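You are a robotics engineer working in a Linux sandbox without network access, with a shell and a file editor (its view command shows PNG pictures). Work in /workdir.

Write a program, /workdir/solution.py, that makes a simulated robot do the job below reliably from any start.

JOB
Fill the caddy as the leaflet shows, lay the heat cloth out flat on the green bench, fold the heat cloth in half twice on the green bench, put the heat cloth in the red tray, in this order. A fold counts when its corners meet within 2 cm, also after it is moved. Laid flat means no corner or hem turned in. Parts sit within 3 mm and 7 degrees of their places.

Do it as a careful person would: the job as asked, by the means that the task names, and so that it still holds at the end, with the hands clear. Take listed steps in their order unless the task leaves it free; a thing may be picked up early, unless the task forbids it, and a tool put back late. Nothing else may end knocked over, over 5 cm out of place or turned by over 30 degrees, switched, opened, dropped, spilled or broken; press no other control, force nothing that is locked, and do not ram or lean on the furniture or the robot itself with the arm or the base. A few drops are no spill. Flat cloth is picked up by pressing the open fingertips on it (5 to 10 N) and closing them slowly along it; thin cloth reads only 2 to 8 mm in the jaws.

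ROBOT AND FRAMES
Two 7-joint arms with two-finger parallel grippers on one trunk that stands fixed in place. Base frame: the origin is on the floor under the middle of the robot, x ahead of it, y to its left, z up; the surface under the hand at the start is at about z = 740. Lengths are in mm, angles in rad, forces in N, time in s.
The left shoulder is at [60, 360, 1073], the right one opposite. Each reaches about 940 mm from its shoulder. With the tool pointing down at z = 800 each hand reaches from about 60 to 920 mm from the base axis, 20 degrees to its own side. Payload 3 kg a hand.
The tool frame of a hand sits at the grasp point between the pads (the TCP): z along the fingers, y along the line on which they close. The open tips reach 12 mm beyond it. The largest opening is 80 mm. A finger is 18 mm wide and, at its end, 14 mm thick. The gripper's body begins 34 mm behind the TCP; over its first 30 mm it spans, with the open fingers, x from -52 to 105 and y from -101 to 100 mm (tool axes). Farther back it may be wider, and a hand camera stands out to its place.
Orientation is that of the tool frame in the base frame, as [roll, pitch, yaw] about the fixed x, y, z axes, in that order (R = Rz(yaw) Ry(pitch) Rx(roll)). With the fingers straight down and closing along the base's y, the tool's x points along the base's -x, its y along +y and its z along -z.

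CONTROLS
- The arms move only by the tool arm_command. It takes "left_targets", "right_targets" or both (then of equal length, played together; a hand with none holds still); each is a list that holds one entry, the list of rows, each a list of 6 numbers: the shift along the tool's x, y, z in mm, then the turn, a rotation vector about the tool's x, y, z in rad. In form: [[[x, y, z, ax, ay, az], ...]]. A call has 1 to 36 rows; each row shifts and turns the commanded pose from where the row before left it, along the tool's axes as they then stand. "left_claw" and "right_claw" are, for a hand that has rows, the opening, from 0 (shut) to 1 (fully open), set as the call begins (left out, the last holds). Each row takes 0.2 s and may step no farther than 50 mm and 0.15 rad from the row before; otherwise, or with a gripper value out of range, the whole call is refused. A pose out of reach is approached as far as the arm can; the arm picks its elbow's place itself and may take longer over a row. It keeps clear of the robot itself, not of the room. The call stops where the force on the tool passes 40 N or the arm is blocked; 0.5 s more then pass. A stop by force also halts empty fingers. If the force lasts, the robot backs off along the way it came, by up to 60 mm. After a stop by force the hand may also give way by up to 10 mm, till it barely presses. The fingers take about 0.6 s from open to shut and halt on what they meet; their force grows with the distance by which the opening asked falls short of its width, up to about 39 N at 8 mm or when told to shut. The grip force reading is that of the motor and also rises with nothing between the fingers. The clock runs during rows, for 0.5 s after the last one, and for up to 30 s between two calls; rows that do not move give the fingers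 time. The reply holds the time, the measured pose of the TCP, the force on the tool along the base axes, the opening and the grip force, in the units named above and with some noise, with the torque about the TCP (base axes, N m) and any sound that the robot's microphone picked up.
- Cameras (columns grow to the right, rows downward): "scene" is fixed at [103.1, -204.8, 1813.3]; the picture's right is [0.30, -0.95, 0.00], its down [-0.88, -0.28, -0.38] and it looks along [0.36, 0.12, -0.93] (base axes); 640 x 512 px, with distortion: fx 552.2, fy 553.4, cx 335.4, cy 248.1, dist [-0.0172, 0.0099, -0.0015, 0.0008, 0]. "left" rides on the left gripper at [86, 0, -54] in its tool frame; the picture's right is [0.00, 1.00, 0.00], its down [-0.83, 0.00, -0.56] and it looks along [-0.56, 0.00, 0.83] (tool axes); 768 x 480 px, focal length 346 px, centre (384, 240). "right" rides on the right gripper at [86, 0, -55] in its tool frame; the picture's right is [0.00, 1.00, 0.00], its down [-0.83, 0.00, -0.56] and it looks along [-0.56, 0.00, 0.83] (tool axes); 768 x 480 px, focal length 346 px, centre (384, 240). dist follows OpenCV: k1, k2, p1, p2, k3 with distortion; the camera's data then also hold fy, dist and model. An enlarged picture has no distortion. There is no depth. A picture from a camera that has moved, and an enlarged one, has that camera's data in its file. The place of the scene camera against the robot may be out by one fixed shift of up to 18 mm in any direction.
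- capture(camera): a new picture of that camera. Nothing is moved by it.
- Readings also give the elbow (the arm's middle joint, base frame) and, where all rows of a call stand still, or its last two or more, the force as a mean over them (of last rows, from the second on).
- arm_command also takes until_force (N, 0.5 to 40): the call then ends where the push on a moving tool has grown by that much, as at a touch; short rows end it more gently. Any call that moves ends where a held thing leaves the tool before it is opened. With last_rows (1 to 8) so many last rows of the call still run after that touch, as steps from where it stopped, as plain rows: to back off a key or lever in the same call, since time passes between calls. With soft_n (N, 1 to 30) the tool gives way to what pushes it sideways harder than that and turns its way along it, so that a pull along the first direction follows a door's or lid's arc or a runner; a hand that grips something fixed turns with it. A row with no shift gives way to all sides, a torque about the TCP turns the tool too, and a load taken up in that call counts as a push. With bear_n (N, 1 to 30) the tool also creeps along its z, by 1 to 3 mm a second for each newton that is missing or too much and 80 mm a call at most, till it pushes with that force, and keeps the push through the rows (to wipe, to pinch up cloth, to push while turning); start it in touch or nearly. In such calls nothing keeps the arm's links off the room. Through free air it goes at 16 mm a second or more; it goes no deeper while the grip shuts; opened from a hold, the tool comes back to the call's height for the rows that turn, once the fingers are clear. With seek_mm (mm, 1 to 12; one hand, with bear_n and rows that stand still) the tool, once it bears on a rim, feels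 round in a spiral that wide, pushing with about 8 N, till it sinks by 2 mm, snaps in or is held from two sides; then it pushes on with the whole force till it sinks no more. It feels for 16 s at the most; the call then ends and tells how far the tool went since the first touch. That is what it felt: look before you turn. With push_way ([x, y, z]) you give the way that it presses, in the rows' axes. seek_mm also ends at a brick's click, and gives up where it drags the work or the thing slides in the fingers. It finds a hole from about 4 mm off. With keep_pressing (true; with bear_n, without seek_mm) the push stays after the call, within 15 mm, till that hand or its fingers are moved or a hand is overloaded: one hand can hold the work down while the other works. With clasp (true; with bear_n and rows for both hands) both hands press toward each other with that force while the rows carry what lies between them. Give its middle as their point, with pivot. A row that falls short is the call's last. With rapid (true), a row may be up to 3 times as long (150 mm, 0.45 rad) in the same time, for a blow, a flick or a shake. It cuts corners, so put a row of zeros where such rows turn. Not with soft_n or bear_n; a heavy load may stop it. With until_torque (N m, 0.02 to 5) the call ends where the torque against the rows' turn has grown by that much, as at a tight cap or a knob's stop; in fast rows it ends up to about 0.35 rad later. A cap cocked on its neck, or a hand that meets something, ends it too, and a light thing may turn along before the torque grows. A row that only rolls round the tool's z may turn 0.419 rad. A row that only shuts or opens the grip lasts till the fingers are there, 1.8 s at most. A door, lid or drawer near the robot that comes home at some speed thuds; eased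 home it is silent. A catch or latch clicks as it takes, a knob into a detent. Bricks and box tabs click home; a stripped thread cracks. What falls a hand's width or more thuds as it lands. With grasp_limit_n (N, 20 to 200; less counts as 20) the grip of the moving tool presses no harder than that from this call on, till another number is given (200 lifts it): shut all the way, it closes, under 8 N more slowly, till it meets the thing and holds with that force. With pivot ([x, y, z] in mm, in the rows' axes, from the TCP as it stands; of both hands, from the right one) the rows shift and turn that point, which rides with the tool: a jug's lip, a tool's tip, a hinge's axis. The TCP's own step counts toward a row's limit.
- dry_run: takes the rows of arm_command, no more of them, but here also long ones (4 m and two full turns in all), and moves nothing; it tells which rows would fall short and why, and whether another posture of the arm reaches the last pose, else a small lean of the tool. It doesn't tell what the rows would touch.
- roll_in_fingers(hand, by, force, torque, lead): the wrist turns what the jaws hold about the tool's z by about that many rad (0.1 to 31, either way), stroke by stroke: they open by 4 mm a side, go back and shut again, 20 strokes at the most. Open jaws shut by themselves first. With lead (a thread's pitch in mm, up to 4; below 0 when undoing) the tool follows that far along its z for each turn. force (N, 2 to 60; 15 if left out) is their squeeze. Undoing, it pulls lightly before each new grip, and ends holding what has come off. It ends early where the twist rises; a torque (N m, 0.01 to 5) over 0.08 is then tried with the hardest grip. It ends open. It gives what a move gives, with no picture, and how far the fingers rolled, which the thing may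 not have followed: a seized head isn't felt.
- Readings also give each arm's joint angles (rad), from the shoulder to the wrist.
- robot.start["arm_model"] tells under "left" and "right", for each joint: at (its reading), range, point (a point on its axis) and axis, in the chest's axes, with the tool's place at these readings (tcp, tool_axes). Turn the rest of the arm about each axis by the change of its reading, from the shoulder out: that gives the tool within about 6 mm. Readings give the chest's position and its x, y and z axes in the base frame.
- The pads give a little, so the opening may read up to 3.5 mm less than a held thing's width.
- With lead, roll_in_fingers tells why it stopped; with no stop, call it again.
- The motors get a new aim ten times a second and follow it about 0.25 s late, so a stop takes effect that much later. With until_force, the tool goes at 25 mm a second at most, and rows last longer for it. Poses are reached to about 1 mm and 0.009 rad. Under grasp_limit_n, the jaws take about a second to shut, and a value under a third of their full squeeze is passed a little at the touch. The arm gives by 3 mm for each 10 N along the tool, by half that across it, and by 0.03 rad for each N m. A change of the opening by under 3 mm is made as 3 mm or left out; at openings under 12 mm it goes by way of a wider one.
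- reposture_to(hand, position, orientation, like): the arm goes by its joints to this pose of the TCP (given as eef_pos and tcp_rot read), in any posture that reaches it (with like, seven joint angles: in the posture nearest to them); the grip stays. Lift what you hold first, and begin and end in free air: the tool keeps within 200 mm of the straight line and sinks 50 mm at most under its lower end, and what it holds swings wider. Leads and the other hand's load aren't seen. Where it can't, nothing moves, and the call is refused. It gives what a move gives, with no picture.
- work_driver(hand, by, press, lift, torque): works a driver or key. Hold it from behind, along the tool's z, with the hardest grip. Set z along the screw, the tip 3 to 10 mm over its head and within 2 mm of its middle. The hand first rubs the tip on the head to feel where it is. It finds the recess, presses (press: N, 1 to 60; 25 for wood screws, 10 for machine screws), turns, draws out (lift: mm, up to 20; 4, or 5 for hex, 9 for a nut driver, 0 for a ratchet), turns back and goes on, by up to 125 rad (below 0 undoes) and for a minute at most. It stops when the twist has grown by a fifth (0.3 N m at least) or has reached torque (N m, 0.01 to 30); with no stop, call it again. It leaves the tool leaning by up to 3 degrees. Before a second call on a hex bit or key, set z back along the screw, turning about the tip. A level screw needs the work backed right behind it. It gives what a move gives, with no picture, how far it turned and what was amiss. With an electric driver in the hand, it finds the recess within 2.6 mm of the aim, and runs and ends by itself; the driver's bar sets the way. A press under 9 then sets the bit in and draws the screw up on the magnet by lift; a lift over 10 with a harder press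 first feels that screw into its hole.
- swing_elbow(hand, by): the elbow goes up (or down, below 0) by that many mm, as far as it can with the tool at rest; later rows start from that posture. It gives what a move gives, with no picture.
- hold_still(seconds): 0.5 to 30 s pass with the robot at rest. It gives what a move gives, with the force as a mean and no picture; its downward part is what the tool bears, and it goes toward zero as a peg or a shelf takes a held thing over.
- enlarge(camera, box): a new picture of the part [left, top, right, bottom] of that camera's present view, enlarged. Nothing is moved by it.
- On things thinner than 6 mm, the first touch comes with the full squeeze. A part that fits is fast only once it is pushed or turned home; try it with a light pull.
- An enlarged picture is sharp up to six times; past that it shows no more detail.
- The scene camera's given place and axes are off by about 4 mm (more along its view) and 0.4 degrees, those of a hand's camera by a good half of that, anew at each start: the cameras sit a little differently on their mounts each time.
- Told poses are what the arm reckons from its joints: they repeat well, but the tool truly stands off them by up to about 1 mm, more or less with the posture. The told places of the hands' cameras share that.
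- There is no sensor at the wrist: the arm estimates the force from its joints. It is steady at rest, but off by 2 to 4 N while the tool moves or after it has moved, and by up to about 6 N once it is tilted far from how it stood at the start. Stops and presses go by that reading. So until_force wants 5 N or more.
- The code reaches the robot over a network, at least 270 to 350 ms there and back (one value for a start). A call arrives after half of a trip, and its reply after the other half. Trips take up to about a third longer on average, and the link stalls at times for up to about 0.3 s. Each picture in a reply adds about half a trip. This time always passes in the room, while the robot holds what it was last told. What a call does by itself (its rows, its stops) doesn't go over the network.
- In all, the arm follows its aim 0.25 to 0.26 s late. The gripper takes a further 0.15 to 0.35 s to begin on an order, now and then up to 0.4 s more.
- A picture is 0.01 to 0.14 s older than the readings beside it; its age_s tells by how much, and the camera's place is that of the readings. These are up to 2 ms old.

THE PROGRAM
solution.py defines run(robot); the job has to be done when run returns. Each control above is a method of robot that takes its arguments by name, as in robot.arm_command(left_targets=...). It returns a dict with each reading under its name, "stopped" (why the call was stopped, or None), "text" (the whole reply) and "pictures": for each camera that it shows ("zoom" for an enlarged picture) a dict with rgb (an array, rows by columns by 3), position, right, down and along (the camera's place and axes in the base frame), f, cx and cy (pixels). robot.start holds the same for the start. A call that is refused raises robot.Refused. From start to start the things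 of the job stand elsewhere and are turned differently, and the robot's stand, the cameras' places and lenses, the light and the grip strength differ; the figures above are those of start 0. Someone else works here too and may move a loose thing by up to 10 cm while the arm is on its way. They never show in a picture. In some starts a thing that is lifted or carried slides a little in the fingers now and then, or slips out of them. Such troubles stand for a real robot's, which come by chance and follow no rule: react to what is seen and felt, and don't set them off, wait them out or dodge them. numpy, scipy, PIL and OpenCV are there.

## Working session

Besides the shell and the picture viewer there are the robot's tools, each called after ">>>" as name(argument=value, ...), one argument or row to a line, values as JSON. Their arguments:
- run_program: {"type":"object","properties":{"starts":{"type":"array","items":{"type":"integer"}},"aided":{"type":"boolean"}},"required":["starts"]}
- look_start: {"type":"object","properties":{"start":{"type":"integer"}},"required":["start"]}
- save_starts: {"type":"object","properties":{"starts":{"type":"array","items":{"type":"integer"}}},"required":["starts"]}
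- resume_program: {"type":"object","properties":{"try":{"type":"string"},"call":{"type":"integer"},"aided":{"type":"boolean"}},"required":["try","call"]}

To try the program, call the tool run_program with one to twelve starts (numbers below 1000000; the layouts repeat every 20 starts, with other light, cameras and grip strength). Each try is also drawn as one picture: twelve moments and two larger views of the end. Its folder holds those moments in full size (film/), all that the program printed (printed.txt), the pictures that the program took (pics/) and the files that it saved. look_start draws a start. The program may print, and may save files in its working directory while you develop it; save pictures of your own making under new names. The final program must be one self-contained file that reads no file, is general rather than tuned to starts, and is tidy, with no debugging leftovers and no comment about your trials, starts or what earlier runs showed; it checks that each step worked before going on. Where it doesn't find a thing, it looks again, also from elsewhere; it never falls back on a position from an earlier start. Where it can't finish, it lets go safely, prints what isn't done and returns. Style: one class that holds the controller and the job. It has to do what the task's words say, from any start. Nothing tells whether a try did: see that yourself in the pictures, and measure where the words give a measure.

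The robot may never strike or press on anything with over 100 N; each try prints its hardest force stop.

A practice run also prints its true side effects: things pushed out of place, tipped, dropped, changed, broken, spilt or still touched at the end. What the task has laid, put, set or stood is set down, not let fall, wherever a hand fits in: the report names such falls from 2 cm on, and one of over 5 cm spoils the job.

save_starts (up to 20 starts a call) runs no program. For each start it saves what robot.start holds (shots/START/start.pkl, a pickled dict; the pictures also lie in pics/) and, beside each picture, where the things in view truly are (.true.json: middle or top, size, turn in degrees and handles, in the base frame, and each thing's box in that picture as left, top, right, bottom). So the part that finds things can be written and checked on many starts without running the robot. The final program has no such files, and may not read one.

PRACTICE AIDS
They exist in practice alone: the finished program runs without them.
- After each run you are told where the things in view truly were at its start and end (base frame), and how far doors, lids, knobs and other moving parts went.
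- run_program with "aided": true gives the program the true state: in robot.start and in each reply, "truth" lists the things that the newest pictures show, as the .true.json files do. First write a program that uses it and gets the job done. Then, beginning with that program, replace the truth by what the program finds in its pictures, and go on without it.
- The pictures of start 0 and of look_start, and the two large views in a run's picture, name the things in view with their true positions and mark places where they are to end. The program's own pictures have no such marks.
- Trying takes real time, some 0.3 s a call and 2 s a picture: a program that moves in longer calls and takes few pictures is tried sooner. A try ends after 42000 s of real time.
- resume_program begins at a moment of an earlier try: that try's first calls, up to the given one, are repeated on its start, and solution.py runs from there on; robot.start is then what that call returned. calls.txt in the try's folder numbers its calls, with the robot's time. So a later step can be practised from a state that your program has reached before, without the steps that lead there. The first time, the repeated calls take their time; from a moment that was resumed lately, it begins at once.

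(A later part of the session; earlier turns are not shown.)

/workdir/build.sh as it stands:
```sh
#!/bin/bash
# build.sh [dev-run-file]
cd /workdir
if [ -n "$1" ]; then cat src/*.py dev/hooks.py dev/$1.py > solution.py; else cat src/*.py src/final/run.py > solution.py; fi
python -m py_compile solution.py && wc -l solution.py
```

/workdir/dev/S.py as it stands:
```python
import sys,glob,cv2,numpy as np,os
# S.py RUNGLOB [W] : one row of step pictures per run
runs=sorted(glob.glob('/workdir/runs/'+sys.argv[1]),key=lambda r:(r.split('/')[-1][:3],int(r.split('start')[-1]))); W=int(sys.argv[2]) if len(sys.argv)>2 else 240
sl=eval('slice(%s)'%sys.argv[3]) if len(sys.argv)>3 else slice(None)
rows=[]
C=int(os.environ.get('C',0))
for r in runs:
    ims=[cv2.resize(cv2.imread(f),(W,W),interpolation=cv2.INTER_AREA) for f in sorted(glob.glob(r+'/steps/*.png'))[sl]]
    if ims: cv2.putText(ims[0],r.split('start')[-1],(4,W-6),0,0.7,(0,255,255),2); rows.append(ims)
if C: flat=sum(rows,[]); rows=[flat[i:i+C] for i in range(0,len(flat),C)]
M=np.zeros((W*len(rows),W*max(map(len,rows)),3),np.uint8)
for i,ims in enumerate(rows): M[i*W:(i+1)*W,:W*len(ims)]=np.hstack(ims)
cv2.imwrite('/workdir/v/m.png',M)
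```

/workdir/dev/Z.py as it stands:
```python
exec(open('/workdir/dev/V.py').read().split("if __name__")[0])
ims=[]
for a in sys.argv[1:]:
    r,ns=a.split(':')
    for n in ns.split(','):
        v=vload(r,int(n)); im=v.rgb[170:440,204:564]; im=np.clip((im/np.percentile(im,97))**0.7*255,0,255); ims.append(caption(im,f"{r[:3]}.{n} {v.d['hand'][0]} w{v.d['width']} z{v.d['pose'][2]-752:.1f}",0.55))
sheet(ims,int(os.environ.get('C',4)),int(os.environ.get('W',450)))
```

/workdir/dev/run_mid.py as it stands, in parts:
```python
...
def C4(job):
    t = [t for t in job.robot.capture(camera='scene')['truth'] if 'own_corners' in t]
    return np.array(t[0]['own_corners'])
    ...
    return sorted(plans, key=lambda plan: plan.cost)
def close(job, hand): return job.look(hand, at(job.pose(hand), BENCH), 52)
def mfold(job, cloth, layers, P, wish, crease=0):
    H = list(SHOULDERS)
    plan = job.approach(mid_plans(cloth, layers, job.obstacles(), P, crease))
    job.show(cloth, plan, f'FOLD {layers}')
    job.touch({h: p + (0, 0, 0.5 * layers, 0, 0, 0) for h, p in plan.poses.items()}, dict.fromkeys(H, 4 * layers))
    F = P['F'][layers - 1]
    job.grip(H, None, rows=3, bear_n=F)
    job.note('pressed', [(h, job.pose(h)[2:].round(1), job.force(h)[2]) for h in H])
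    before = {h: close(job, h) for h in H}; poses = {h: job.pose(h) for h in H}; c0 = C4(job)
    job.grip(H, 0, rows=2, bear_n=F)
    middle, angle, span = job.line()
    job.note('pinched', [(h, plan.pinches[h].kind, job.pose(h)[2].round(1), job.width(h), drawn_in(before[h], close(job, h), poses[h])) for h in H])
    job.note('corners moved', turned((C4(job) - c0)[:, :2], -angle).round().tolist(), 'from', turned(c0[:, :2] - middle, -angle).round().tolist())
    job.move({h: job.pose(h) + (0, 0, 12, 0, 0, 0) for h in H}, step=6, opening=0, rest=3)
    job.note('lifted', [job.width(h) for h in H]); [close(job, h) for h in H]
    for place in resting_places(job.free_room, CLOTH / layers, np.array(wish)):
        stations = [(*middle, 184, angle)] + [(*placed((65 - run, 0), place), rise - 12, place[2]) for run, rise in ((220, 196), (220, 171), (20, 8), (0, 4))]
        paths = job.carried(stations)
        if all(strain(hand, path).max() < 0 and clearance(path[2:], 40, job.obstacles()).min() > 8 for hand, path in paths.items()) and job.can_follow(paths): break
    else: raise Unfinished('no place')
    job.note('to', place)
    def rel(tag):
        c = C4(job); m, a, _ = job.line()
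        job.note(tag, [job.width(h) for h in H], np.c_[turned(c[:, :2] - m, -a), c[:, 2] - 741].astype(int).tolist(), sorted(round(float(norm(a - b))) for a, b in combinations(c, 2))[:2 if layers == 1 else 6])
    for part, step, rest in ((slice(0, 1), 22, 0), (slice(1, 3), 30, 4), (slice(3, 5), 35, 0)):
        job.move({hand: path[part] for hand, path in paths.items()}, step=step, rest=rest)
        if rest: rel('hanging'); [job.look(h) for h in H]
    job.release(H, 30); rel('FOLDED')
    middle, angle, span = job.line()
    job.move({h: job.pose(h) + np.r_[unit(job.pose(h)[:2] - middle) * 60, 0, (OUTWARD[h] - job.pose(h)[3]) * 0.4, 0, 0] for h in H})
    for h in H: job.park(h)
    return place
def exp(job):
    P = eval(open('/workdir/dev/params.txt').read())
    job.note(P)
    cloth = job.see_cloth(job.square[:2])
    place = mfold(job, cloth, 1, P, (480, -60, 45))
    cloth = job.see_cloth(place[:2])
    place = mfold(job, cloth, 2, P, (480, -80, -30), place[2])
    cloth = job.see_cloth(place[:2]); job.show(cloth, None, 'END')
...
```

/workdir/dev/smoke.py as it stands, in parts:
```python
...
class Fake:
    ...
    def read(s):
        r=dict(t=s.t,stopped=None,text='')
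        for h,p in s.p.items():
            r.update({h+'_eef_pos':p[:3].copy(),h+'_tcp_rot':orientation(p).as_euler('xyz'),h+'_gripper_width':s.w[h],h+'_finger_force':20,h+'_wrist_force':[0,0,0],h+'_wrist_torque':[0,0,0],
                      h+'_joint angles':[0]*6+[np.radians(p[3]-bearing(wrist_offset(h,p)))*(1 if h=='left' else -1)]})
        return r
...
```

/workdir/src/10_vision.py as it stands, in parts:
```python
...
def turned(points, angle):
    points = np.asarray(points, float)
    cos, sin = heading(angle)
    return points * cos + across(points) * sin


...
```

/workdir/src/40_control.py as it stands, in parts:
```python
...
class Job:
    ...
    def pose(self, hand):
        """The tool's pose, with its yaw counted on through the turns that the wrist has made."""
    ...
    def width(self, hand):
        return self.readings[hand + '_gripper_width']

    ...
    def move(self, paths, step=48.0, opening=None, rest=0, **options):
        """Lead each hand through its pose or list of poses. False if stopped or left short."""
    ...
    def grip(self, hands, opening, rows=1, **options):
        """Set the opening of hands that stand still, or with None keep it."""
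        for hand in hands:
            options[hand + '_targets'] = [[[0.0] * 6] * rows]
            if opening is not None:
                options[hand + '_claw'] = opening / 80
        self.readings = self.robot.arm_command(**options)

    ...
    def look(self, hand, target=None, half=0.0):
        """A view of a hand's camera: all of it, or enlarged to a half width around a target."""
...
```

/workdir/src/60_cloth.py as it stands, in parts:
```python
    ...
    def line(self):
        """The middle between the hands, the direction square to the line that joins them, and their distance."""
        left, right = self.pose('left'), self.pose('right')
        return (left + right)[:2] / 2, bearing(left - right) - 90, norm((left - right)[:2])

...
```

View /workdir/v/m.png

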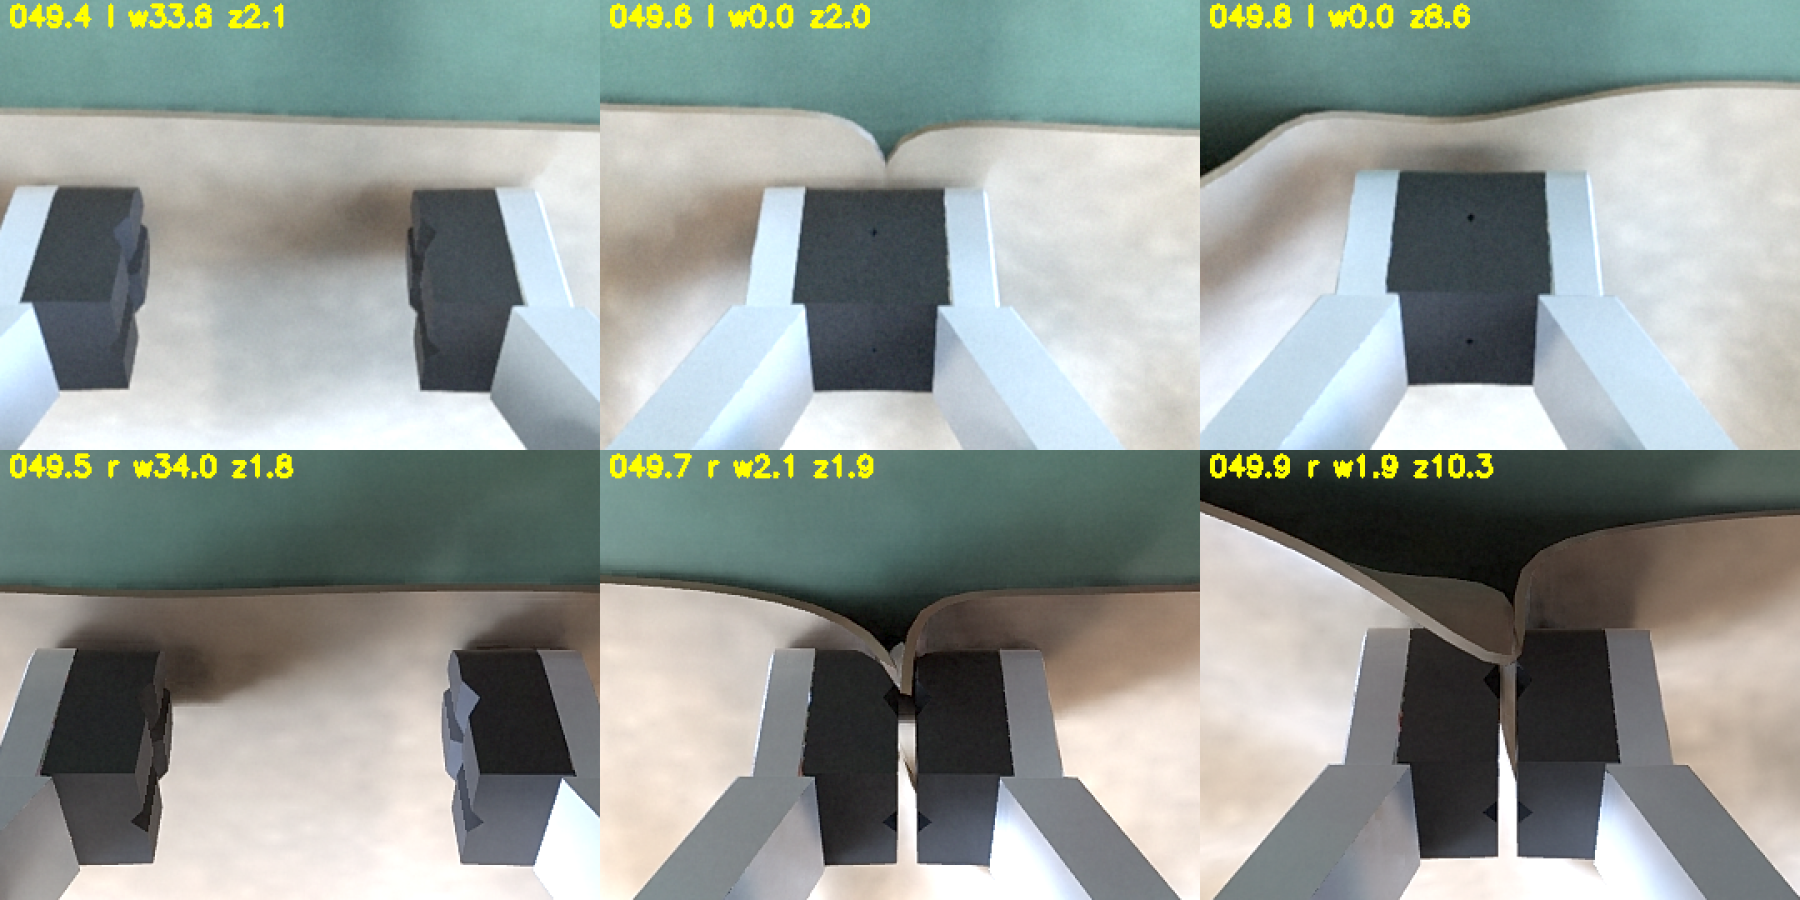

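```bash
cd /workdir
python - <<'E'
s=open('/workdir/dev/run_mid.py').read()
a=s.index("    before = {h: close"); b=s.index("    for place in resting_places")
s=s[:a]+'''    c0 = C4(job); middle, angle, span = job.line()
    def state(tag):
        job.note(tag, [(h, plan.pinches[h].kind, job.pose(h)[2].round(1), job.width(h), job.readings[h + '_finger_force']) for h in H], turned((C4(job) - c0)[:, :2], -angle).round().astype(int).tolist(), job.nv + 1)
        [close(job, h) for h in H]
    job.note('from', turned(c0[:, :2] - middle, -angle).round().tolist())
    z0 = {h: job.pose(h) for h in H}
    job.grip(H, P['w1'][layers - 1], rows=2, bear_n=F); state('arched')
    job.move({h: z0[h] + (0, 0, P['rise'][layers - 1], 0, 0, 0) for h in H}, step=4, rest=1); state('risen')
    job.grip(H, 0, rows=2); state('shut')
    job.move({h: job.pose(h) + (0, 0, 12, 0, 0, 0) for h in H}, step=6, opening=0, rest=3); state('lifted')
    up = 12 + P['rise'][layers - 1]
'''+s[b:]
s=s.replace("rise - 12, place[2])","rise - up, place[2])").replace("(*middle, 184, angle)","(*middle, 196 - up, angle)").replace("BENCH), 52)","BENCH + 10), 75)")
open('/workdir/dev/run_wide.py','w').write(s)
E
echo "dict(one=(15,76,None), spine=(18,76,0), open=(15,76,-8), lead=(0,0), F=(7,7), w1=(28,32), rise=(6,6))" > dev/params.txt; ./build.sh run_wide && python -c "import solution" && echo ok
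```

```text
1979 solution.py
ok
```

>>> resume_program(
  try="043_start116",
  call=186,
  aided=true,
)

```text
start 116: the program ran to its end; ended at 564 s after 95 calls; force stops 0; side effects: kit tray was pushed out of place; picture: runs/050_start116/film.png
truly, at the start (base frame, mm): wooden caddy middle [519.0, 327.0, 757.0], turned -82.0 degrees; green stringer tube middle [617.0, 415.0, 797.0], turned -101.0 degrees; red stringer tube middle [622.0, 293.0, 797.0], turned -71.0 degrees; blue stringer tube middle [617.0, 201.0, 797.0], turned -62.0 degrees; black stringer tube middle [615.0, 124.0, 797.0], turned -69.0 degrees; short candle middle [412.0, 466.0, 779.0], turned -113.0 degrees; short candle middle [356.0, 261.0, 779.0], turned -127.0 degrees; candle block middle [559.0, 172.0, 765.0], turned -37.0 degrees; glue bottle middle [445.0, 543.0, 784.0], turned 109.0 degrees; heat cloth middle [537.0, -24.0, 759.0], its own corners [[526.0, 71.0, 747.0], [455.0, -52.0, 741.0], [499.0, -168.0, 741.0], [672.0, 14.0, 741.0]], 30% lying open; green bench top [670.0, -7.0, 740.0], turned 90.0 degrees; kit tray top [540.0, -385.0, 744.0], turned -90.0 degrees; leaflet middle [829.0, 302.0, 873.0], turned -99.0 degrees; red tray middle [540.0, -385.0, 755.0], turned -90.0 degrees
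truly, at the end (base frame, mm): wooden caddy middle [519.0, 328.0, 757.0], turned -83.0 degrees; green stringer tube middle [556.0, 269.0, 805.0], turned -104.0 degrees; red stringer tube middle [539.0, 394.0, 805.0], turned -71.0 degrees; blue stringer tube middle [550.0, 311.0, 805.0], turned -63.0 degrees; black stringer tube middle [545.0, 352.0, 805.0], turned -62.0 degrees; short candle middle [490.0, 343.0, 787.0], turned -150.0 degrees; short candle middle [484.0, 384.0, 787.0], turned -128.0 degrees; candle block middle [493.0, 306.0, 773.0], turned -82.0 degrees; glue bottle middle [500.0, 264.0, 792.0], turned 107.0 degrees; heat cloth middle [547.0, -84.0, 746.0], its own corners [[427.0, -109.0, 741.0], [465.0, -125.0, 741.0], [444.0, -52.0, 741.0], [436.0, -101.0, 741.0]], 28% lying open; green bench top [670.0, -7.0, 740.0], turned 90.0 degrees; kit tray top [541.0, -470.0, 744.0], turned -90.0 degrees; red tray middle [541.0, -470.0, 755.0], turned -90.0 degrees
```

```bash
cd /workdir; cut -c1-250 runs/050_start116/log.txt; C=4 W=450 python dev/V.py 050 4 6 8 10 5 7 9 11
```

```text
[410] {'one': (15, 76, None), 'spine': (18, 76, 0), 'open': (15, 76, -8), 'lead': (0, 0), 'F': (7, 7), 'w1': (28, 32), 'rise': (6, 6)}
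[419] cloth (([ 548.82, -109.14]), (1.0089388200183655))
[430] STEP 1 [[370.0, 50.0, 741.0], [400.0, -282.0, 741.0], [727.0, -261.0, 747.0], [702.0, 63.0, 741.0]] {'right': (([ 562., -259.,  752.,   95.,    0.,    0.]), 76), 'left': (([536.,  40., 752., -85.,   0.,   0.]), 76)}
[437] pressed [('left', ([754. , -85. ,   0.2,   0. ]), (8.5)), ('right', ([753.9,  95. ,  -0.2,   0.1]), (4.8))]
[437] from [[-166.0, 174.0], [-164.0, -159.0], [163.0, -166.0], [166.0, 159.0]]
[440] arched [('left', 'one', (754.0), 28.3, 1.0), ('right', 'one', (753.8), 27.3, 0.7)] [[24, 0], [24, -2], [-20, -3], [-22, 7]] 4
[443] risen [('left', 'one', (755.8), 27.9, 0.0), ('right', 'one', (757.1), 26.9, 0.1)] [[24, 0], [24, -1], [-20, -3], [-22, 7]] 6
[447] shut [('left', 'one', (757.4), 3.8, 22.7), ('right', 'one', (757.3), 3.6, 23.2)] [[31, -1], [32, -2], [-30, -2], [-34, 8]] 8
[451] lifted [('left', 'one', (768.4), 3.8, 23.0), ('right', 'one', (769.2), 3.6, 23.0)] [[31, -1], [33, -2], [-31, -1], [-35, 8]] 10
[451] to [590. -70.  45.]
[459] hanging [3.8, 3.6] [[-1, 171, 30], [-16, -158, 34], [17, -167, 35], [0, 163, 33]] [9, 34]
[469] FOLDED [29.8, 29.6] [[-134, 169, 0], [-132, -163, 0], [-127, -168, 0], [-125, 166, 0]] [7, 10]
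[490] cloth (([595.63, -66.15]), (0.4939020890725436))
[502] STEP 2 [[421.0, 2.0, 741.0], [658.0, -233.0, 741.0], [665.0, -233.0, 741.0], [430.0, 6.0, 741.0]] {'right': (([ 549., -113.,  753.,   45.,   -8.,    0.]), 76), 'left': (([ 639.,  -23.,  752., -135.,    0.,    0.]), 76)}
[509] pressed [('left', ([ 755.2, -135. ,    0.1,    0.1]), (6.7)), ('right', ([755.5,  44.8,  -8. ,  -0.1]), (6.8))]
[509] from [[-171.0, -71.0], [162.0, -68.0], [167.0, -63.0], [-168.0, -65.0]]
[513] arched [('left', 'spine', (755.1), 31.5, 0.0), ('right', 'open', (755.4), 31.5, 0.1)] [[22, 1], [-23, 0], [-23, -2], [23, -1]] 17
[516] risen [('left', 'spine', (757.6), 31.7, 0.1), ('right', 'open', (758.2), 31.7, 0.1)] [[21, 0], [-22, 1], [-22, -1], [21, -3]] 19
[520] shut [('left', 'spine', (757.7), 4.6, 23.5), ('right', 'open', (758.3), 5.9, 22.7)] [[35, -5], [-28, 10], [-21, 13], [33, -5]] 21
[524] lifted [('left', 'spine', (769.9), 4.6, 22.9), ('right', 'open', (770.5), 5.9, 23.1)] [[37, -5], [-30, 8], [-21, 13], [35, -6]] 23
[524] to [530. -90. -30.]
[532] hanging [4.6, 5.9] [[-4, -67, 32], [11, -73, 45], [22, -20, 5], [-5, -61, 31]] [6, 21, 25, 55, 60, 67]
[543] FOLDED [29.6, 29.8] [[-144, -69, 0], [-103, -63, 0], [-158, -11, 0], [-140, -58, 0]] [12, 38, 41, 50, 59, 76]
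[563] cloth (([544.57, -88.59]), (0.2866592056932966))
[563] STEP 3 [[427.0, -109.0, 741.0], [465.0, -125.0, 741.0], [444.0, -52.0, 741.0], [436.0, -101.0, 741.0]] None
[563] end
```

View /workdir/v/m.png

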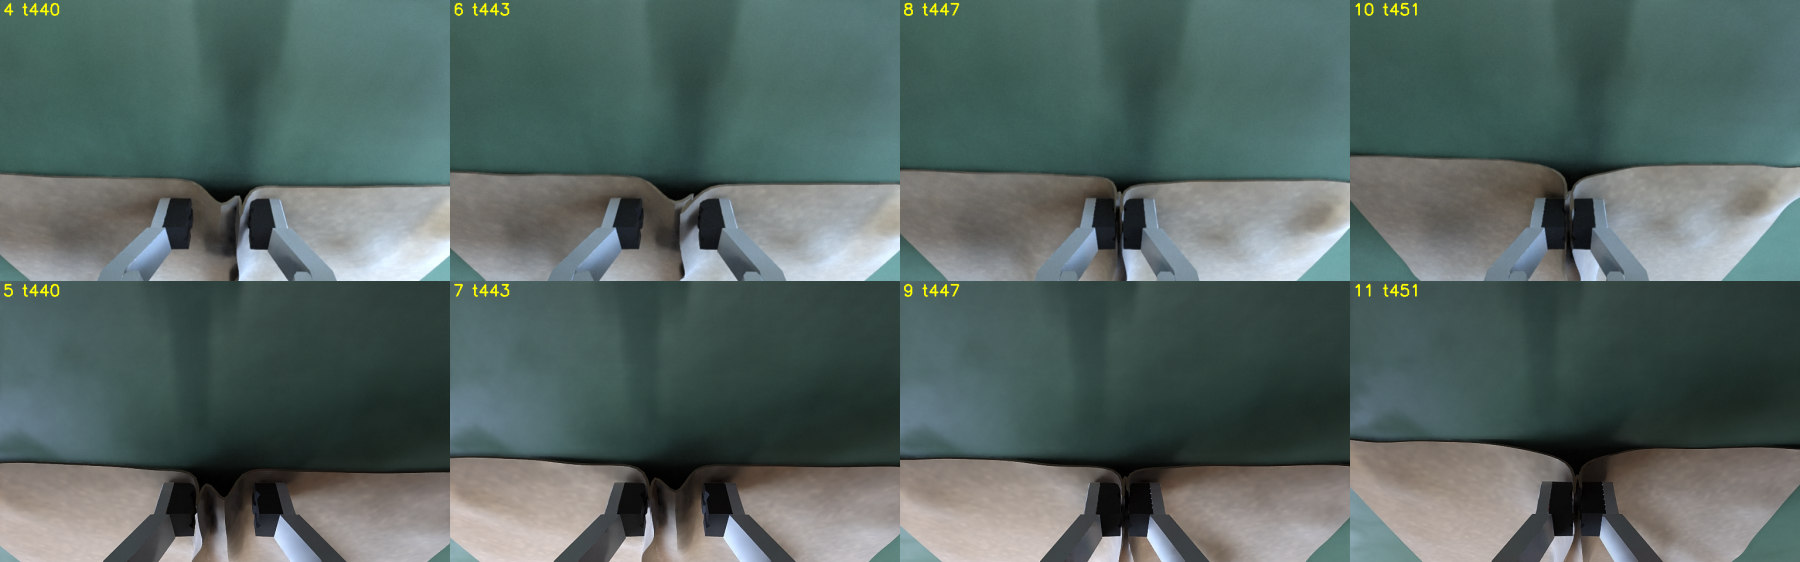

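```bash
cd /workdir && C=3 python dev/S.py '050*' 600; cp v/m.png v/a.png; C=4 W=450 python dev/Z.py 050:17,19,21,23,18,20,22,24; python - <<'E'
import cv2,numpy as np
a=cv2.imread('/workdir/v/a.png');b=cv2.imread('/workdir/v/m.png');cv2.imwrite('/workdir/v/m.png',np.vstack([a,b]))
E
```

```text
(no output)
```

View /workdir/v/m.png

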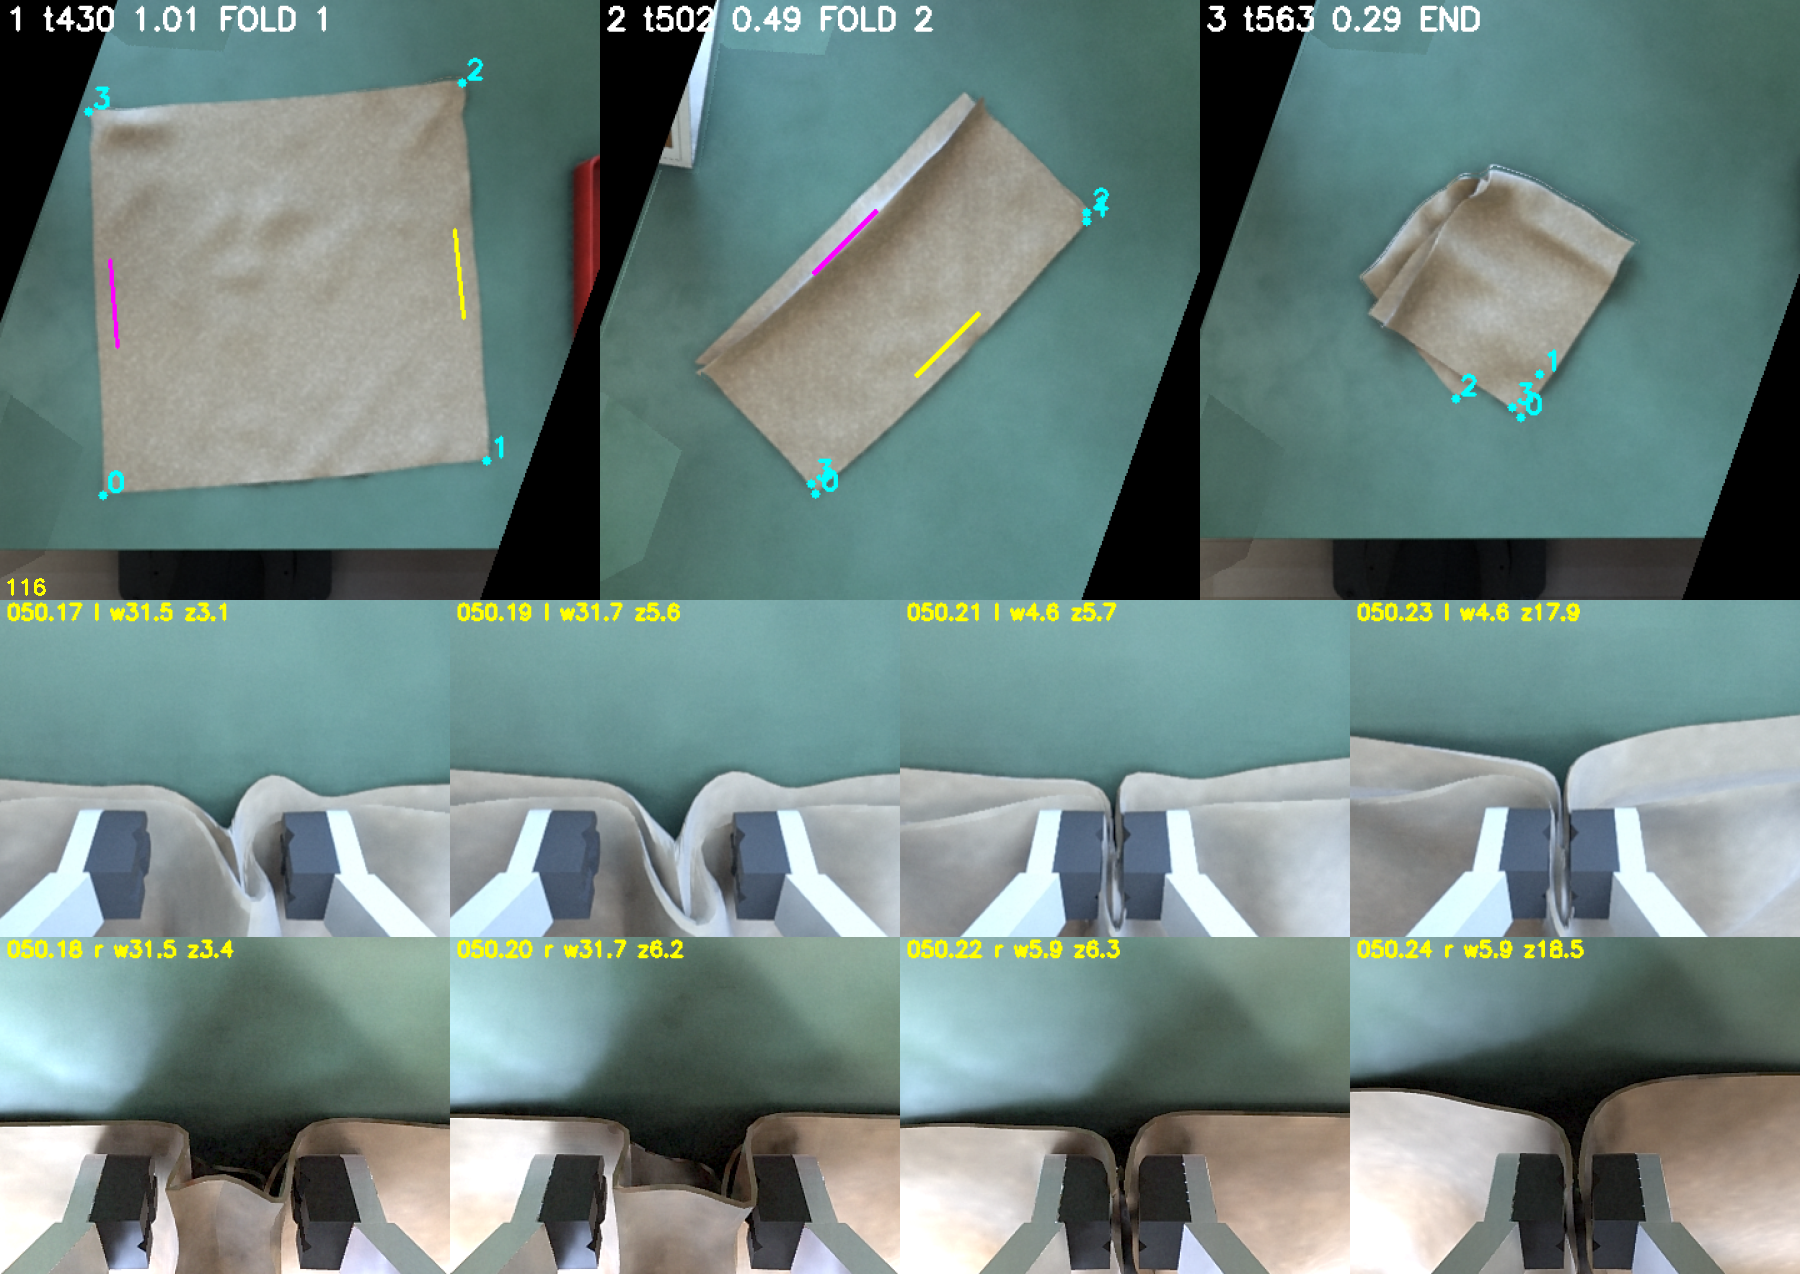

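```bash
cd /workdir
echo "dict(one=(15,50,None), spine=(16,52,0), open=(15,52,-8), lead=(0,0), F=(7,7), w1=(20,22), rise=(4,4))" > dev/params.txt
```

```text
(no output)
```

>>> resume_program(
  try="043_start116",
  call=186,
  aided=true,
)

```text
start 116: the program ran to its end; ended at 565 s after 95 calls; force stops 0; side effects: kit tray was pushed out of place; picture: runs/051_start116/film.png
truly, at the start (base frame, mm): wooden caddy middle [519.0, 327.0, 757.0], turned -82.0 degrees; green stringer tube middle [617.0, 415.0, 797.0], turned -101.0 degrees; red stringer tube middle [622.0, 293.0, 797.0], turned -71.0 degrees; blue stringer tube middle [617.0, 201.0, 797.0], turned -62.0 degrees; black stringer tube middle [615.0, 124.0, 797.0], turned -69.0 degrees; short candle middle [412.0, 466.0, 779.0], turned -113.0 degrees; short candle middle [356.0, 261.0, 779.0], turned -127.0 degrees; candle block middle [559.0, 172.0, 765.0], turned -37.0 degrees; glue bottle middle [445.0, 543.0, 784.0], turned 109.0 degrees; heat cloth middle [537.0, -24.0, 759.0], its own corners [[526.0, 71.0, 747.0], [455.0, -52.0, 741.0], [499.0, -168.0, 741.0], [672.0, 14.0, 741.0]], 30% lying open; green bench top [670.0, -7.0, 740.0], turned 90.0 degrees; kit tray top [540.0, -385.0, 744.0], turned -90.0 degrees; leaflet middle [829.0, 302.0, 873.0], turned -99.0 degrees; red tray middle [540.0, -385.0, 755.0], turned -90.0 degrees
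truly, at the end (base frame, mm): wooden caddy middle [519.0, 328.0, 757.0], turned -83.0 degrees; green stringer tube middle [556.0, 269.0, 805.0], turned -104.0 degrees; red stringer tube middle [539.0, 394.0, 805.0], turned -71.0 degrees; blue stringer tube middle [550.0, 311.0, 805.0], turned -63.0 degrees; black stringer tube middle [545.0, 352.0, 805.0], turned -62.0 degrees; short candle middle [490.0, 343.0, 787.0], turned -150.0 degrees; short candle middle [484.0, 384.0, 787.0], turned -128.0 degrees; candle block middle [493.0, 306.0, 773.0], turned -82.0 degrees; glue bottle middle [500.0, 264.0, 792.0], turned 107.0 degrees; heat cloth middle [524.0, -87.0, 744.0], its own corners [[413.0, -122.0, 743.0], [433.0, -138.0, 741.0], [421.0, -124.0, 741.0], [416.0, -119.0, 742.0]], 27% lying open; green bench top [670.0, -7.0, 740.0], turned 90.0 degrees; kit tray top [541.0, -470.0, 744.0], turned -90.0 degrees; red tray middle [541.0, -470.0, 755.0], turned -90.0 degrees
```

```bash
cd /workdir && cat > dev/W.sh <<'E'
#!/bin/bash
# W.sh RUN : log + steps + jaw close-ups of a run_wide try
cd /workdir; r=$(ls -d runs/$1* | tail -1); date; grep -v "cloth (\|STEP" $r/log.txt | cut -c1-220
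ns=$(grep "arched\|shut\|lifted" $r/log.txt | awk '{print $NF}')
l=$(for n in $ns; do echo -n "$n,"; done); m=$(for n in $ns; do echo -n "$((n+1)),"; done)
C=3 python dev/S.py "$1*" 400; cp v/m.png v/a.png; C=$(echo $ns | wc -w) W=300 python dev/Z.py $1:$l${m%,}
python - <<P
import cv2,numpy as np
a=cv2.imread('v/a.png');b=cv2.imread('v/m.png');w=max(a.shape[1],b.shape[1]);p=lambda i:np.pad(i,((0,0),(0,w-i.shape[1]),(0,0)));cv2.imwrite('v/m.png',np.vstack([p(a),p(b)]))
P
E
chmod +x dev/W.sh; dev/W.sh 051
```

```text
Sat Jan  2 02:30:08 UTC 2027
[410] {'one': (15, 50, None), 'spine': (16, 52, 0), 'open': (15, 52, -8), 'lead': (0, 0), 'F': (7, 7), 'w1': (20, 22), 'rise': (4, 4)}
[438] pressed [('left', ([753.8, -84.8,  -0.2,   0. ]), (6.5)), ('right', ([753.9,  95.2,   0.1,   0.1]), (5.4))]
[438] from [[-165.0, 174.0], [-164.0, -160.0], [164.0, -166.0], [166.0, 159.0]]
[442] arched [('left', 'one', (753.9), 18.3, 0.1), ('right', 'one', (754.0), 18.1, 0.6)] [[15, 1], [16, -1], [-12, -4], [-14, 5]] 4
[445] risen [('left', 'one', (754.5), 19.1, 0.0), ('right', 'one', (755.4), 18.9, 0.2)] [[14, 0], [16, -1], [-11, -4], [-15, 5]] 6
[449] shut [('left', 'one', (754.6), 2.5, 23.0), ('right', 'one', (755.5), 2.5, 23.1)] [[15, 1], [16, -1], [-14, -4], [-19, 6]] 8
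[453] lifted [('left', 'one', (766.4), 2.5, 23.2), ('right', 'one', (767.8), 2.5, 23.1)] [[15, 0], [16, -1], [-16, -3], [-19, 6]] 10
[453] to [590. -70.  45.]
[461] hanging [2.5, 2.5] [[-6, 169, 16], [-12, -157, 19], [5, -166, 19], [-1, 161, 19]] [10, 20]
[470] FOLDED [29.4, 29.4] [[-161, 166, 1], [-160, -158, 1], [-157, -165, 0], [-154, 162, 0]] [7, 8]
[510] pressed [('left', ([ 754.3, -134.9,    0.2,   -0. ]), (6.4)), ('right', ([755.7,  45.5,  -8.2,  -0.1]), (5.5))]
[510] from [[-169.0, -81.0], [156.0, -81.0], [163.0, -78.0], [-165.0, -74.0]]
[513] arched [('left', 'spine', (754.5), 21.0, 1.1), ('right', 'open', (755.6), 20.4, 0.2)] [[13, 3], [-16, -1], [-15, -2], [13, 0]] 17
[516] risen [('left', 'spine', (754.9), 20.6, 0.4), ('right', 'open', (756.8), 20.2, 0.4)] [[13, 3], [-16, 0], [-15, -1], [13, 0]] 19
[520] shut [('left', 'spine', (755.1), 3.8, 23.1), ('right', 'open', (758.8), 8.2, 16.9)] [[14, 3], [-17, 0], [-16, -1], [13, 0]] 21
[525] lifted [('left', 'spine', (766.5), 3.8, 23.1), ('right', 'open', (768.9), 5.0, 23.1)] [[17, 1], [-28, -10], [-28, -10], [16, -1]] 23
[525] to [530. -90. -30.]
[533] hanging [3.8, 5.0] [[-13, -71, 17], [16, -84, 32], [5, -77, 18], [-11, -72, 17]] [2, 17, 19, 19, 34, 36]
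[544] FOLDED [30.0, 30.0] [[-149, -87, 2], [-124, -90, 0], [-141, -84, 0], [-148, -82, 1]] [4, 7, 8, 18, 26, 26]
[564] end
```

View /workdir/v/m.png

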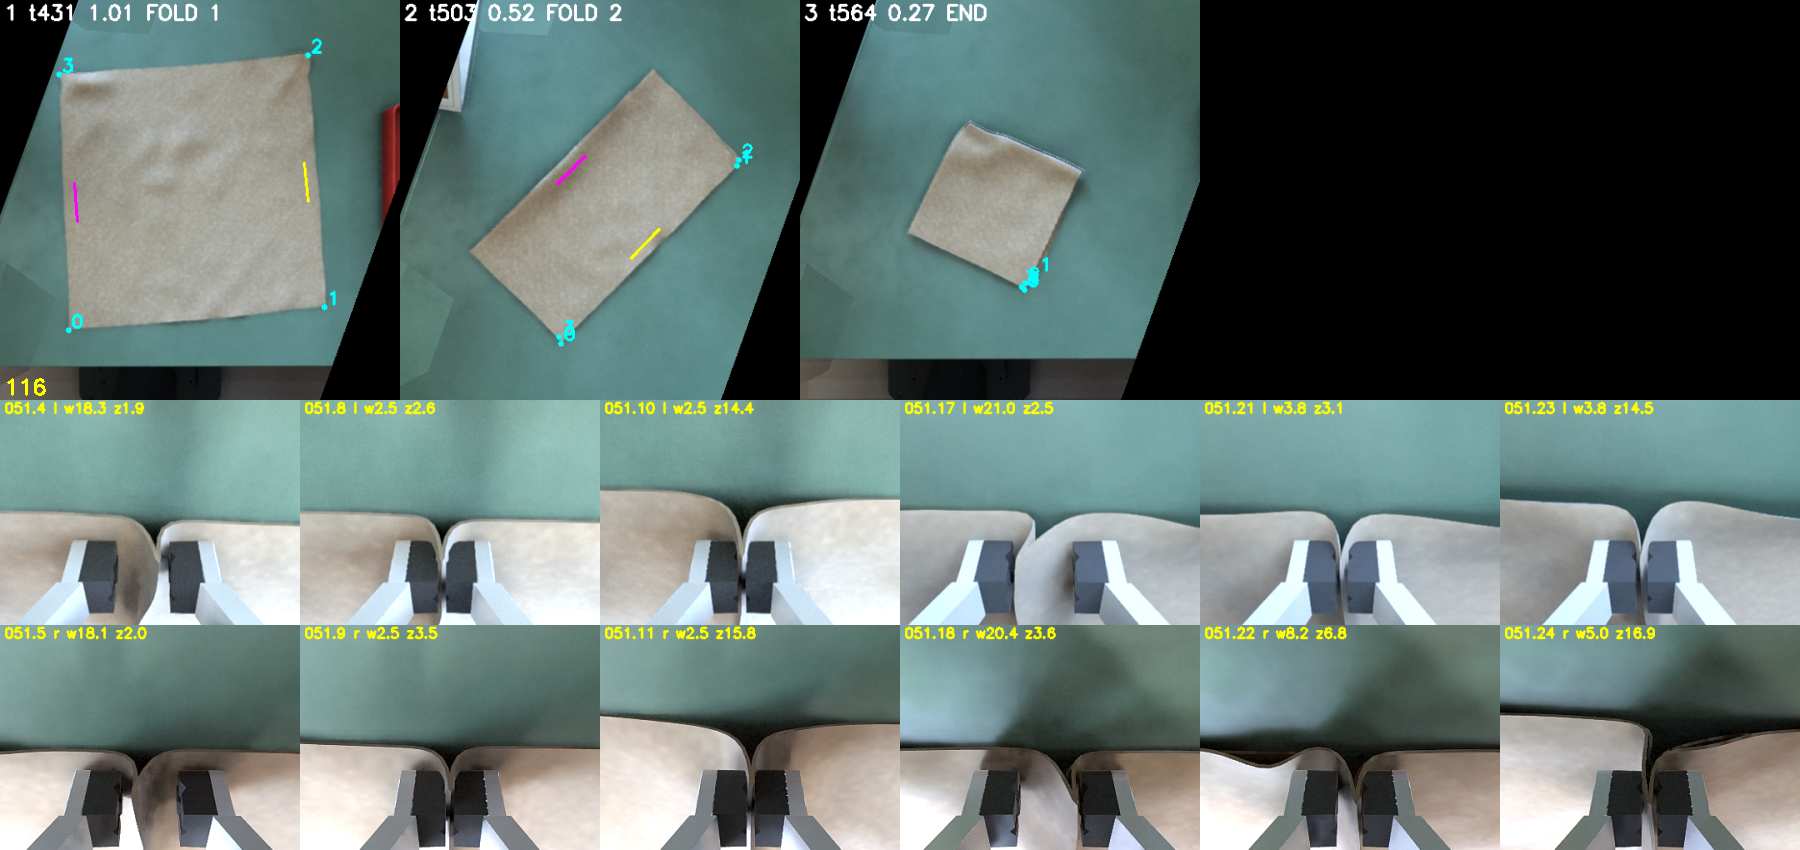

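```bash
cd /workdir
python - <<'E'
s=open('/workdir/dev/run_wide.py').read()
s=s.replace("""    P = eval(open('/workdir/dev/params.txt').read())
""","""    lines = open('/workdir/dev/params.txt').read().strip().split('\\n')
    P = eval(lines[0]); open('/workdir/dev/params.txt', 'w').write('\\n'.join(lines[1:] or lines))
""")
s=s.replace("job.move({h: z0[h] + (0, 0, P['rise'][layers - 1], 0, 0, 0) for h in H}, step=4, rest=1); state('risen')","job.move({h: z0[h] + (0, 0, P['rise'][layers - 1], 0, 0, 0) for h in H}, step=4, rest=2)")
s=s.replace("; [job.look(h) for h in H]","")
open('/workdir/dev/run_wide.py','w').write(s)
E
cat > dev/params.txt <<'E'
dict(one=(15,40,None), spine=(16,42,0), open=(15,42,-8), lead=(0,0), F=(7,7), w1=(17,20), rise=(5,6))
dict(one=(15,40,None), spine=(16,42,0), open=(15,42,-8), lead=(5,0), F=(7,7), w1=(17,20), rise=(5,6))
dict(one=(15,40,None), spine=(16,42,0), open=(15,42,-8), lead=(-5,3), F=(7,7), w1=(17,20), rise=(5,6))
E
./build.sh run_wide
```

```text
1980 solution.py
```

>>> resume_program(
  try="043_start116",
  call=186,
  aided=true,
)

```text
start 116: the program ran to its end; ended at 556 s after 85 calls; force stops 0; side effects: kit tray was pushed out of place; picture: runs/052_start116/film.png
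truly, at the start (base frame, mm): wooden caddy middle [519.0, 327.0, 757.0], turned -82.0 degrees; green stringer tube middle [617.0, 415.0, 797.0], turned -101.0 degrees; red stringer tube middle [622.0, 293.0, 797.0], turned -71.0 degrees; blue stringer tube middle [617.0, 201.0, 797.0], turned -62.0 degrees; black stringer tube middle [615.0, 124.0, 797.0], turned -69.0 degrees; short candle middle [412.0, 466.0, 779.0], turned -113.0 degrees; short candle middle [356.0, 261.0, 779.0], turned -127.0 degrees; candle block middle [559.0, 172.0, 765.0], turned -37.0 degrees; glue bottle middle [445.0, 543.0, 784.0], turned 109.0 degrees; heat cloth middle [537.0, -24.0, 759.0], its own corners [[526.0, 71.0, 747.0], [455.0, -52.0, 741.0], [499.0, -168.0, 741.0], [672.0, 14.0, 741.0]], 30% lying open; green bench top [670.0, -7.0, 740.0], turned 90.0 degrees; kit tray top [540.0, -385.0, 744.0], turned -90.0 degrees; leaflet middle [829.0, 302.0, 873.0], turned -99.0 degrees; red tray middle [540.0, -385.0, 755.0], turned -90.0 degrees
truly, at the end (base frame, mm): wooden caddy middle [519.0, 328.0, 757.0], turned -83.0 degrees; green stringer tube middle [556.0, 269.0, 805.0], turned -104.0 degrees; red stringer tube middle [539.0, 394.0, 805.0], turned -71.0 degrees; blue stringer tube middle [550.0, 311.0, 805.0], turned -63.0 degrees; black stringer tube middle [545.0, 352.0, 805.0], turned -62.0 degrees; short candle middle [490.0, 343.0, 787.0], turned -150.0 degrees; short candle middle [484.0, 384.0, 787.0], turned -128.0 degrees; candle block middle [493.0, 306.0, 773.0], turned -82.0 degrees; glue bottle middle [500.0, 264.0, 792.0], turned 107.0 degrees; heat cloth middle [527.0, -66.0, 748.0], its own corners [[418.0, -114.0, 741.0], [426.0, -109.0,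 741.0], [446.0, -47.0, 741.0], [432.0, -40.0, 741.0]], 29% lying open; green bench top [670.0, -7.0, 740.0], turned 90.0 degrees; kit tray top [541.0, -470.0, 744.0], turned -90.0 degrees; red tray middle [541.0, -470.0, 755.0], turned -90.0 degrees
```

>>> resume_program(
  try="043_start116",
  call=186,
  aided=true,
)

```text
start 116: the program ran to its end; ended at 562 s after 85 calls; force stops 0; side effects: kit tray was pushed out of place; picture: runs/053_start116/film.png
truly, at the start (base frame, mm): wooden caddy middle [519.0, 327.0, 757.0], turned -82.0 degrees; green stringer tube middle [617.0, 415.0, 797.0], turned -101.0 degrees; red stringer tube middle [622.0, 293.0, 797.0], turned -71.0 degrees; blue stringer tube middle [617.0, 201.0, 797.0], turned -62.0 degrees; black stringer tube middle [615.0, 124.0, 797.0], turned -69.0 degrees; short candle middle [412.0, 466.0, 779.0], turned -113.0 degrees; short candle middle [356.0, 261.0, 779.0], turned -127.0 degrees; candle block middle [559.0, 172.0, 765.0], turned -37.0 degrees; glue bottle middle [445.0, 543.0, 784.0], turned 109.0 degrees; heat cloth middle [537.0, -24.0, 759.0], its own corners [[526.0, 71.0, 747.0], [455.0, -52.0, 741.0], [499.0, -168.0, 741.0], [672.0, 14.0, 741.0]], 30% lying open; green bench top [670.0, -7.0, 740.0], turned 90.0 degrees; kit tray top [540.0, -385.0, 744.0], turned -90.0 degrees; leaflet middle [829.0, 302.0, 873.0], turned -99.0 degrees; red tray middle [540.0, -385.0, 755.0], turned -90.0 degrees
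truly, at the end (base frame, mm): wooden caddy middle [519.0, 328.0, 757.0], turned -83.0 degrees; green stringer tube middle [556.0, 269.0, 805.0], turned -104.0 degrees; red stringer tube middle [539.0, 394.0, 805.0], turned -71.0 degrees; blue stringer tube middle [550.0, 311.0, 805.0], turned -63.0 degrees; black stringer tube middle [545.0, 352.0, 805.0], turned -62.0 degrees; short candle middle [490.0, 343.0, 787.0], turned -150.0 degrees; short candle middle [484.0, 384.0, 787.0], turned -128.0 degrees; candle block middle [493.0, 306.0, 773.0], turned -82.0 degrees; glue bottle middle [500.0, 264.0, 792.0], turned 107.0 degrees; heat cloth middle [523.0, -35.0, 748.0], its own corners [[410.0, -82.0, 741.0], [489.0, -128.0, 741.0], [518.0, 110.0, 741.0], [424.0, 41.0, 747.0]], 36% lying open; green bench top [670.0, -7.0, 740.0], turned 90.0 degrees; kit tray top [541.0, -470.0, 744.0], turned -90.0 degrees; red tray middle [541.0, -470.0, 755.0], turned -90.0 degrees
```

>>> resume_program(
  try="043_start116",
  call=186,
  aided=true,
)

```text
start 116: the program ran to its end; ended at 561 s after 85 calls; force stops 0; side effects: kit tray was pushed out of place; picture: runs/054_start116/film.png
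truly, at the start (base frame, mm): wooden caddy middle [519.0, 327.0, 757.0], turned -82.0 degrees; green stringer tube middle [617.0, 415.0, 797.0], turned -101.0 degrees; red stringer tube middle [622.0, 293.0, 797.0], turned -71.0 degrees; blue stringer tube middle [617.0, 201.0, 797.0], turned -62.0 degrees; black stringer tube middle [615.0, 124.0, 797.0], turned -69.0 degrees; short candle middle [412.0, 466.0, 779.0], turned -113.0 degrees; short candle middle [356.0, 261.0, 779.0], turned -127.0 degrees; candle block middle [559.0, 172.0, 765.0], turned -37.0 degrees; glue bottle middle [445.0, 543.0, 784.0], turned 109.0 degrees; heat cloth middle [537.0, -24.0, 759.0], its own corners [[526.0, 71.0, 747.0], [455.0, -52.0, 741.0], [499.0, -168.0, 741.0], [672.0, 14.0, 741.0]], 30% lying open; green bench top [670.0, -7.0, 740.0], turned 90.0 degrees; kit tray top [540.0, -385.0, 744.0], turned -90.0 degrees; leaflet middle [829.0, 302.0, 873.0], turned -99.0 degrees; red tray middle [540.0, -385.0, 755.0], turned -90.0 degrees
truly, at the end (base frame, mm): wooden caddy middle [519.0, 328.0, 757.0], turned -83.0 degrees; green stringer tube middle [556.0, 269.0, 805.0], turned -104.0 degrees; red stringer tube middle [539.0, 394.0, 805.0], turned -71.0 degrees; blue stringer tube middle [550.0, 311.0, 805.0], turned -63.0 degrees; black stringer tube middle [545.0, 352.0, 805.0], turned -62.0 degrees; short candle middle [490.0, 343.0, 787.0], turned -150.0 degrees; short candle middle [484.0, 384.0, 787.0], turned -128.0 degrees; candle block middle [493.0, 306.0, 773.0], turned -82.0 degrees; glue bottle middle [500.0, 264.0, 792.0], turned 107.0 degrees; heat cloth middle [527.0, -89.0, 744.0], its own corners [[414.0, -119.0, 745.0], [430.0, -126.0,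 741.0], [421.0, -122.0, 741.0], [417.0, -116.0, 744.0]], 27% lying open; green bench top [670.0, -7.0, 740.0], turned 90.0 degrees; kit tray top [541.0, -470.0, 744.0], turned -90.0 degrees; red tray middle [541.0, -470.0, 755.0], turned -90.0 degrees
```

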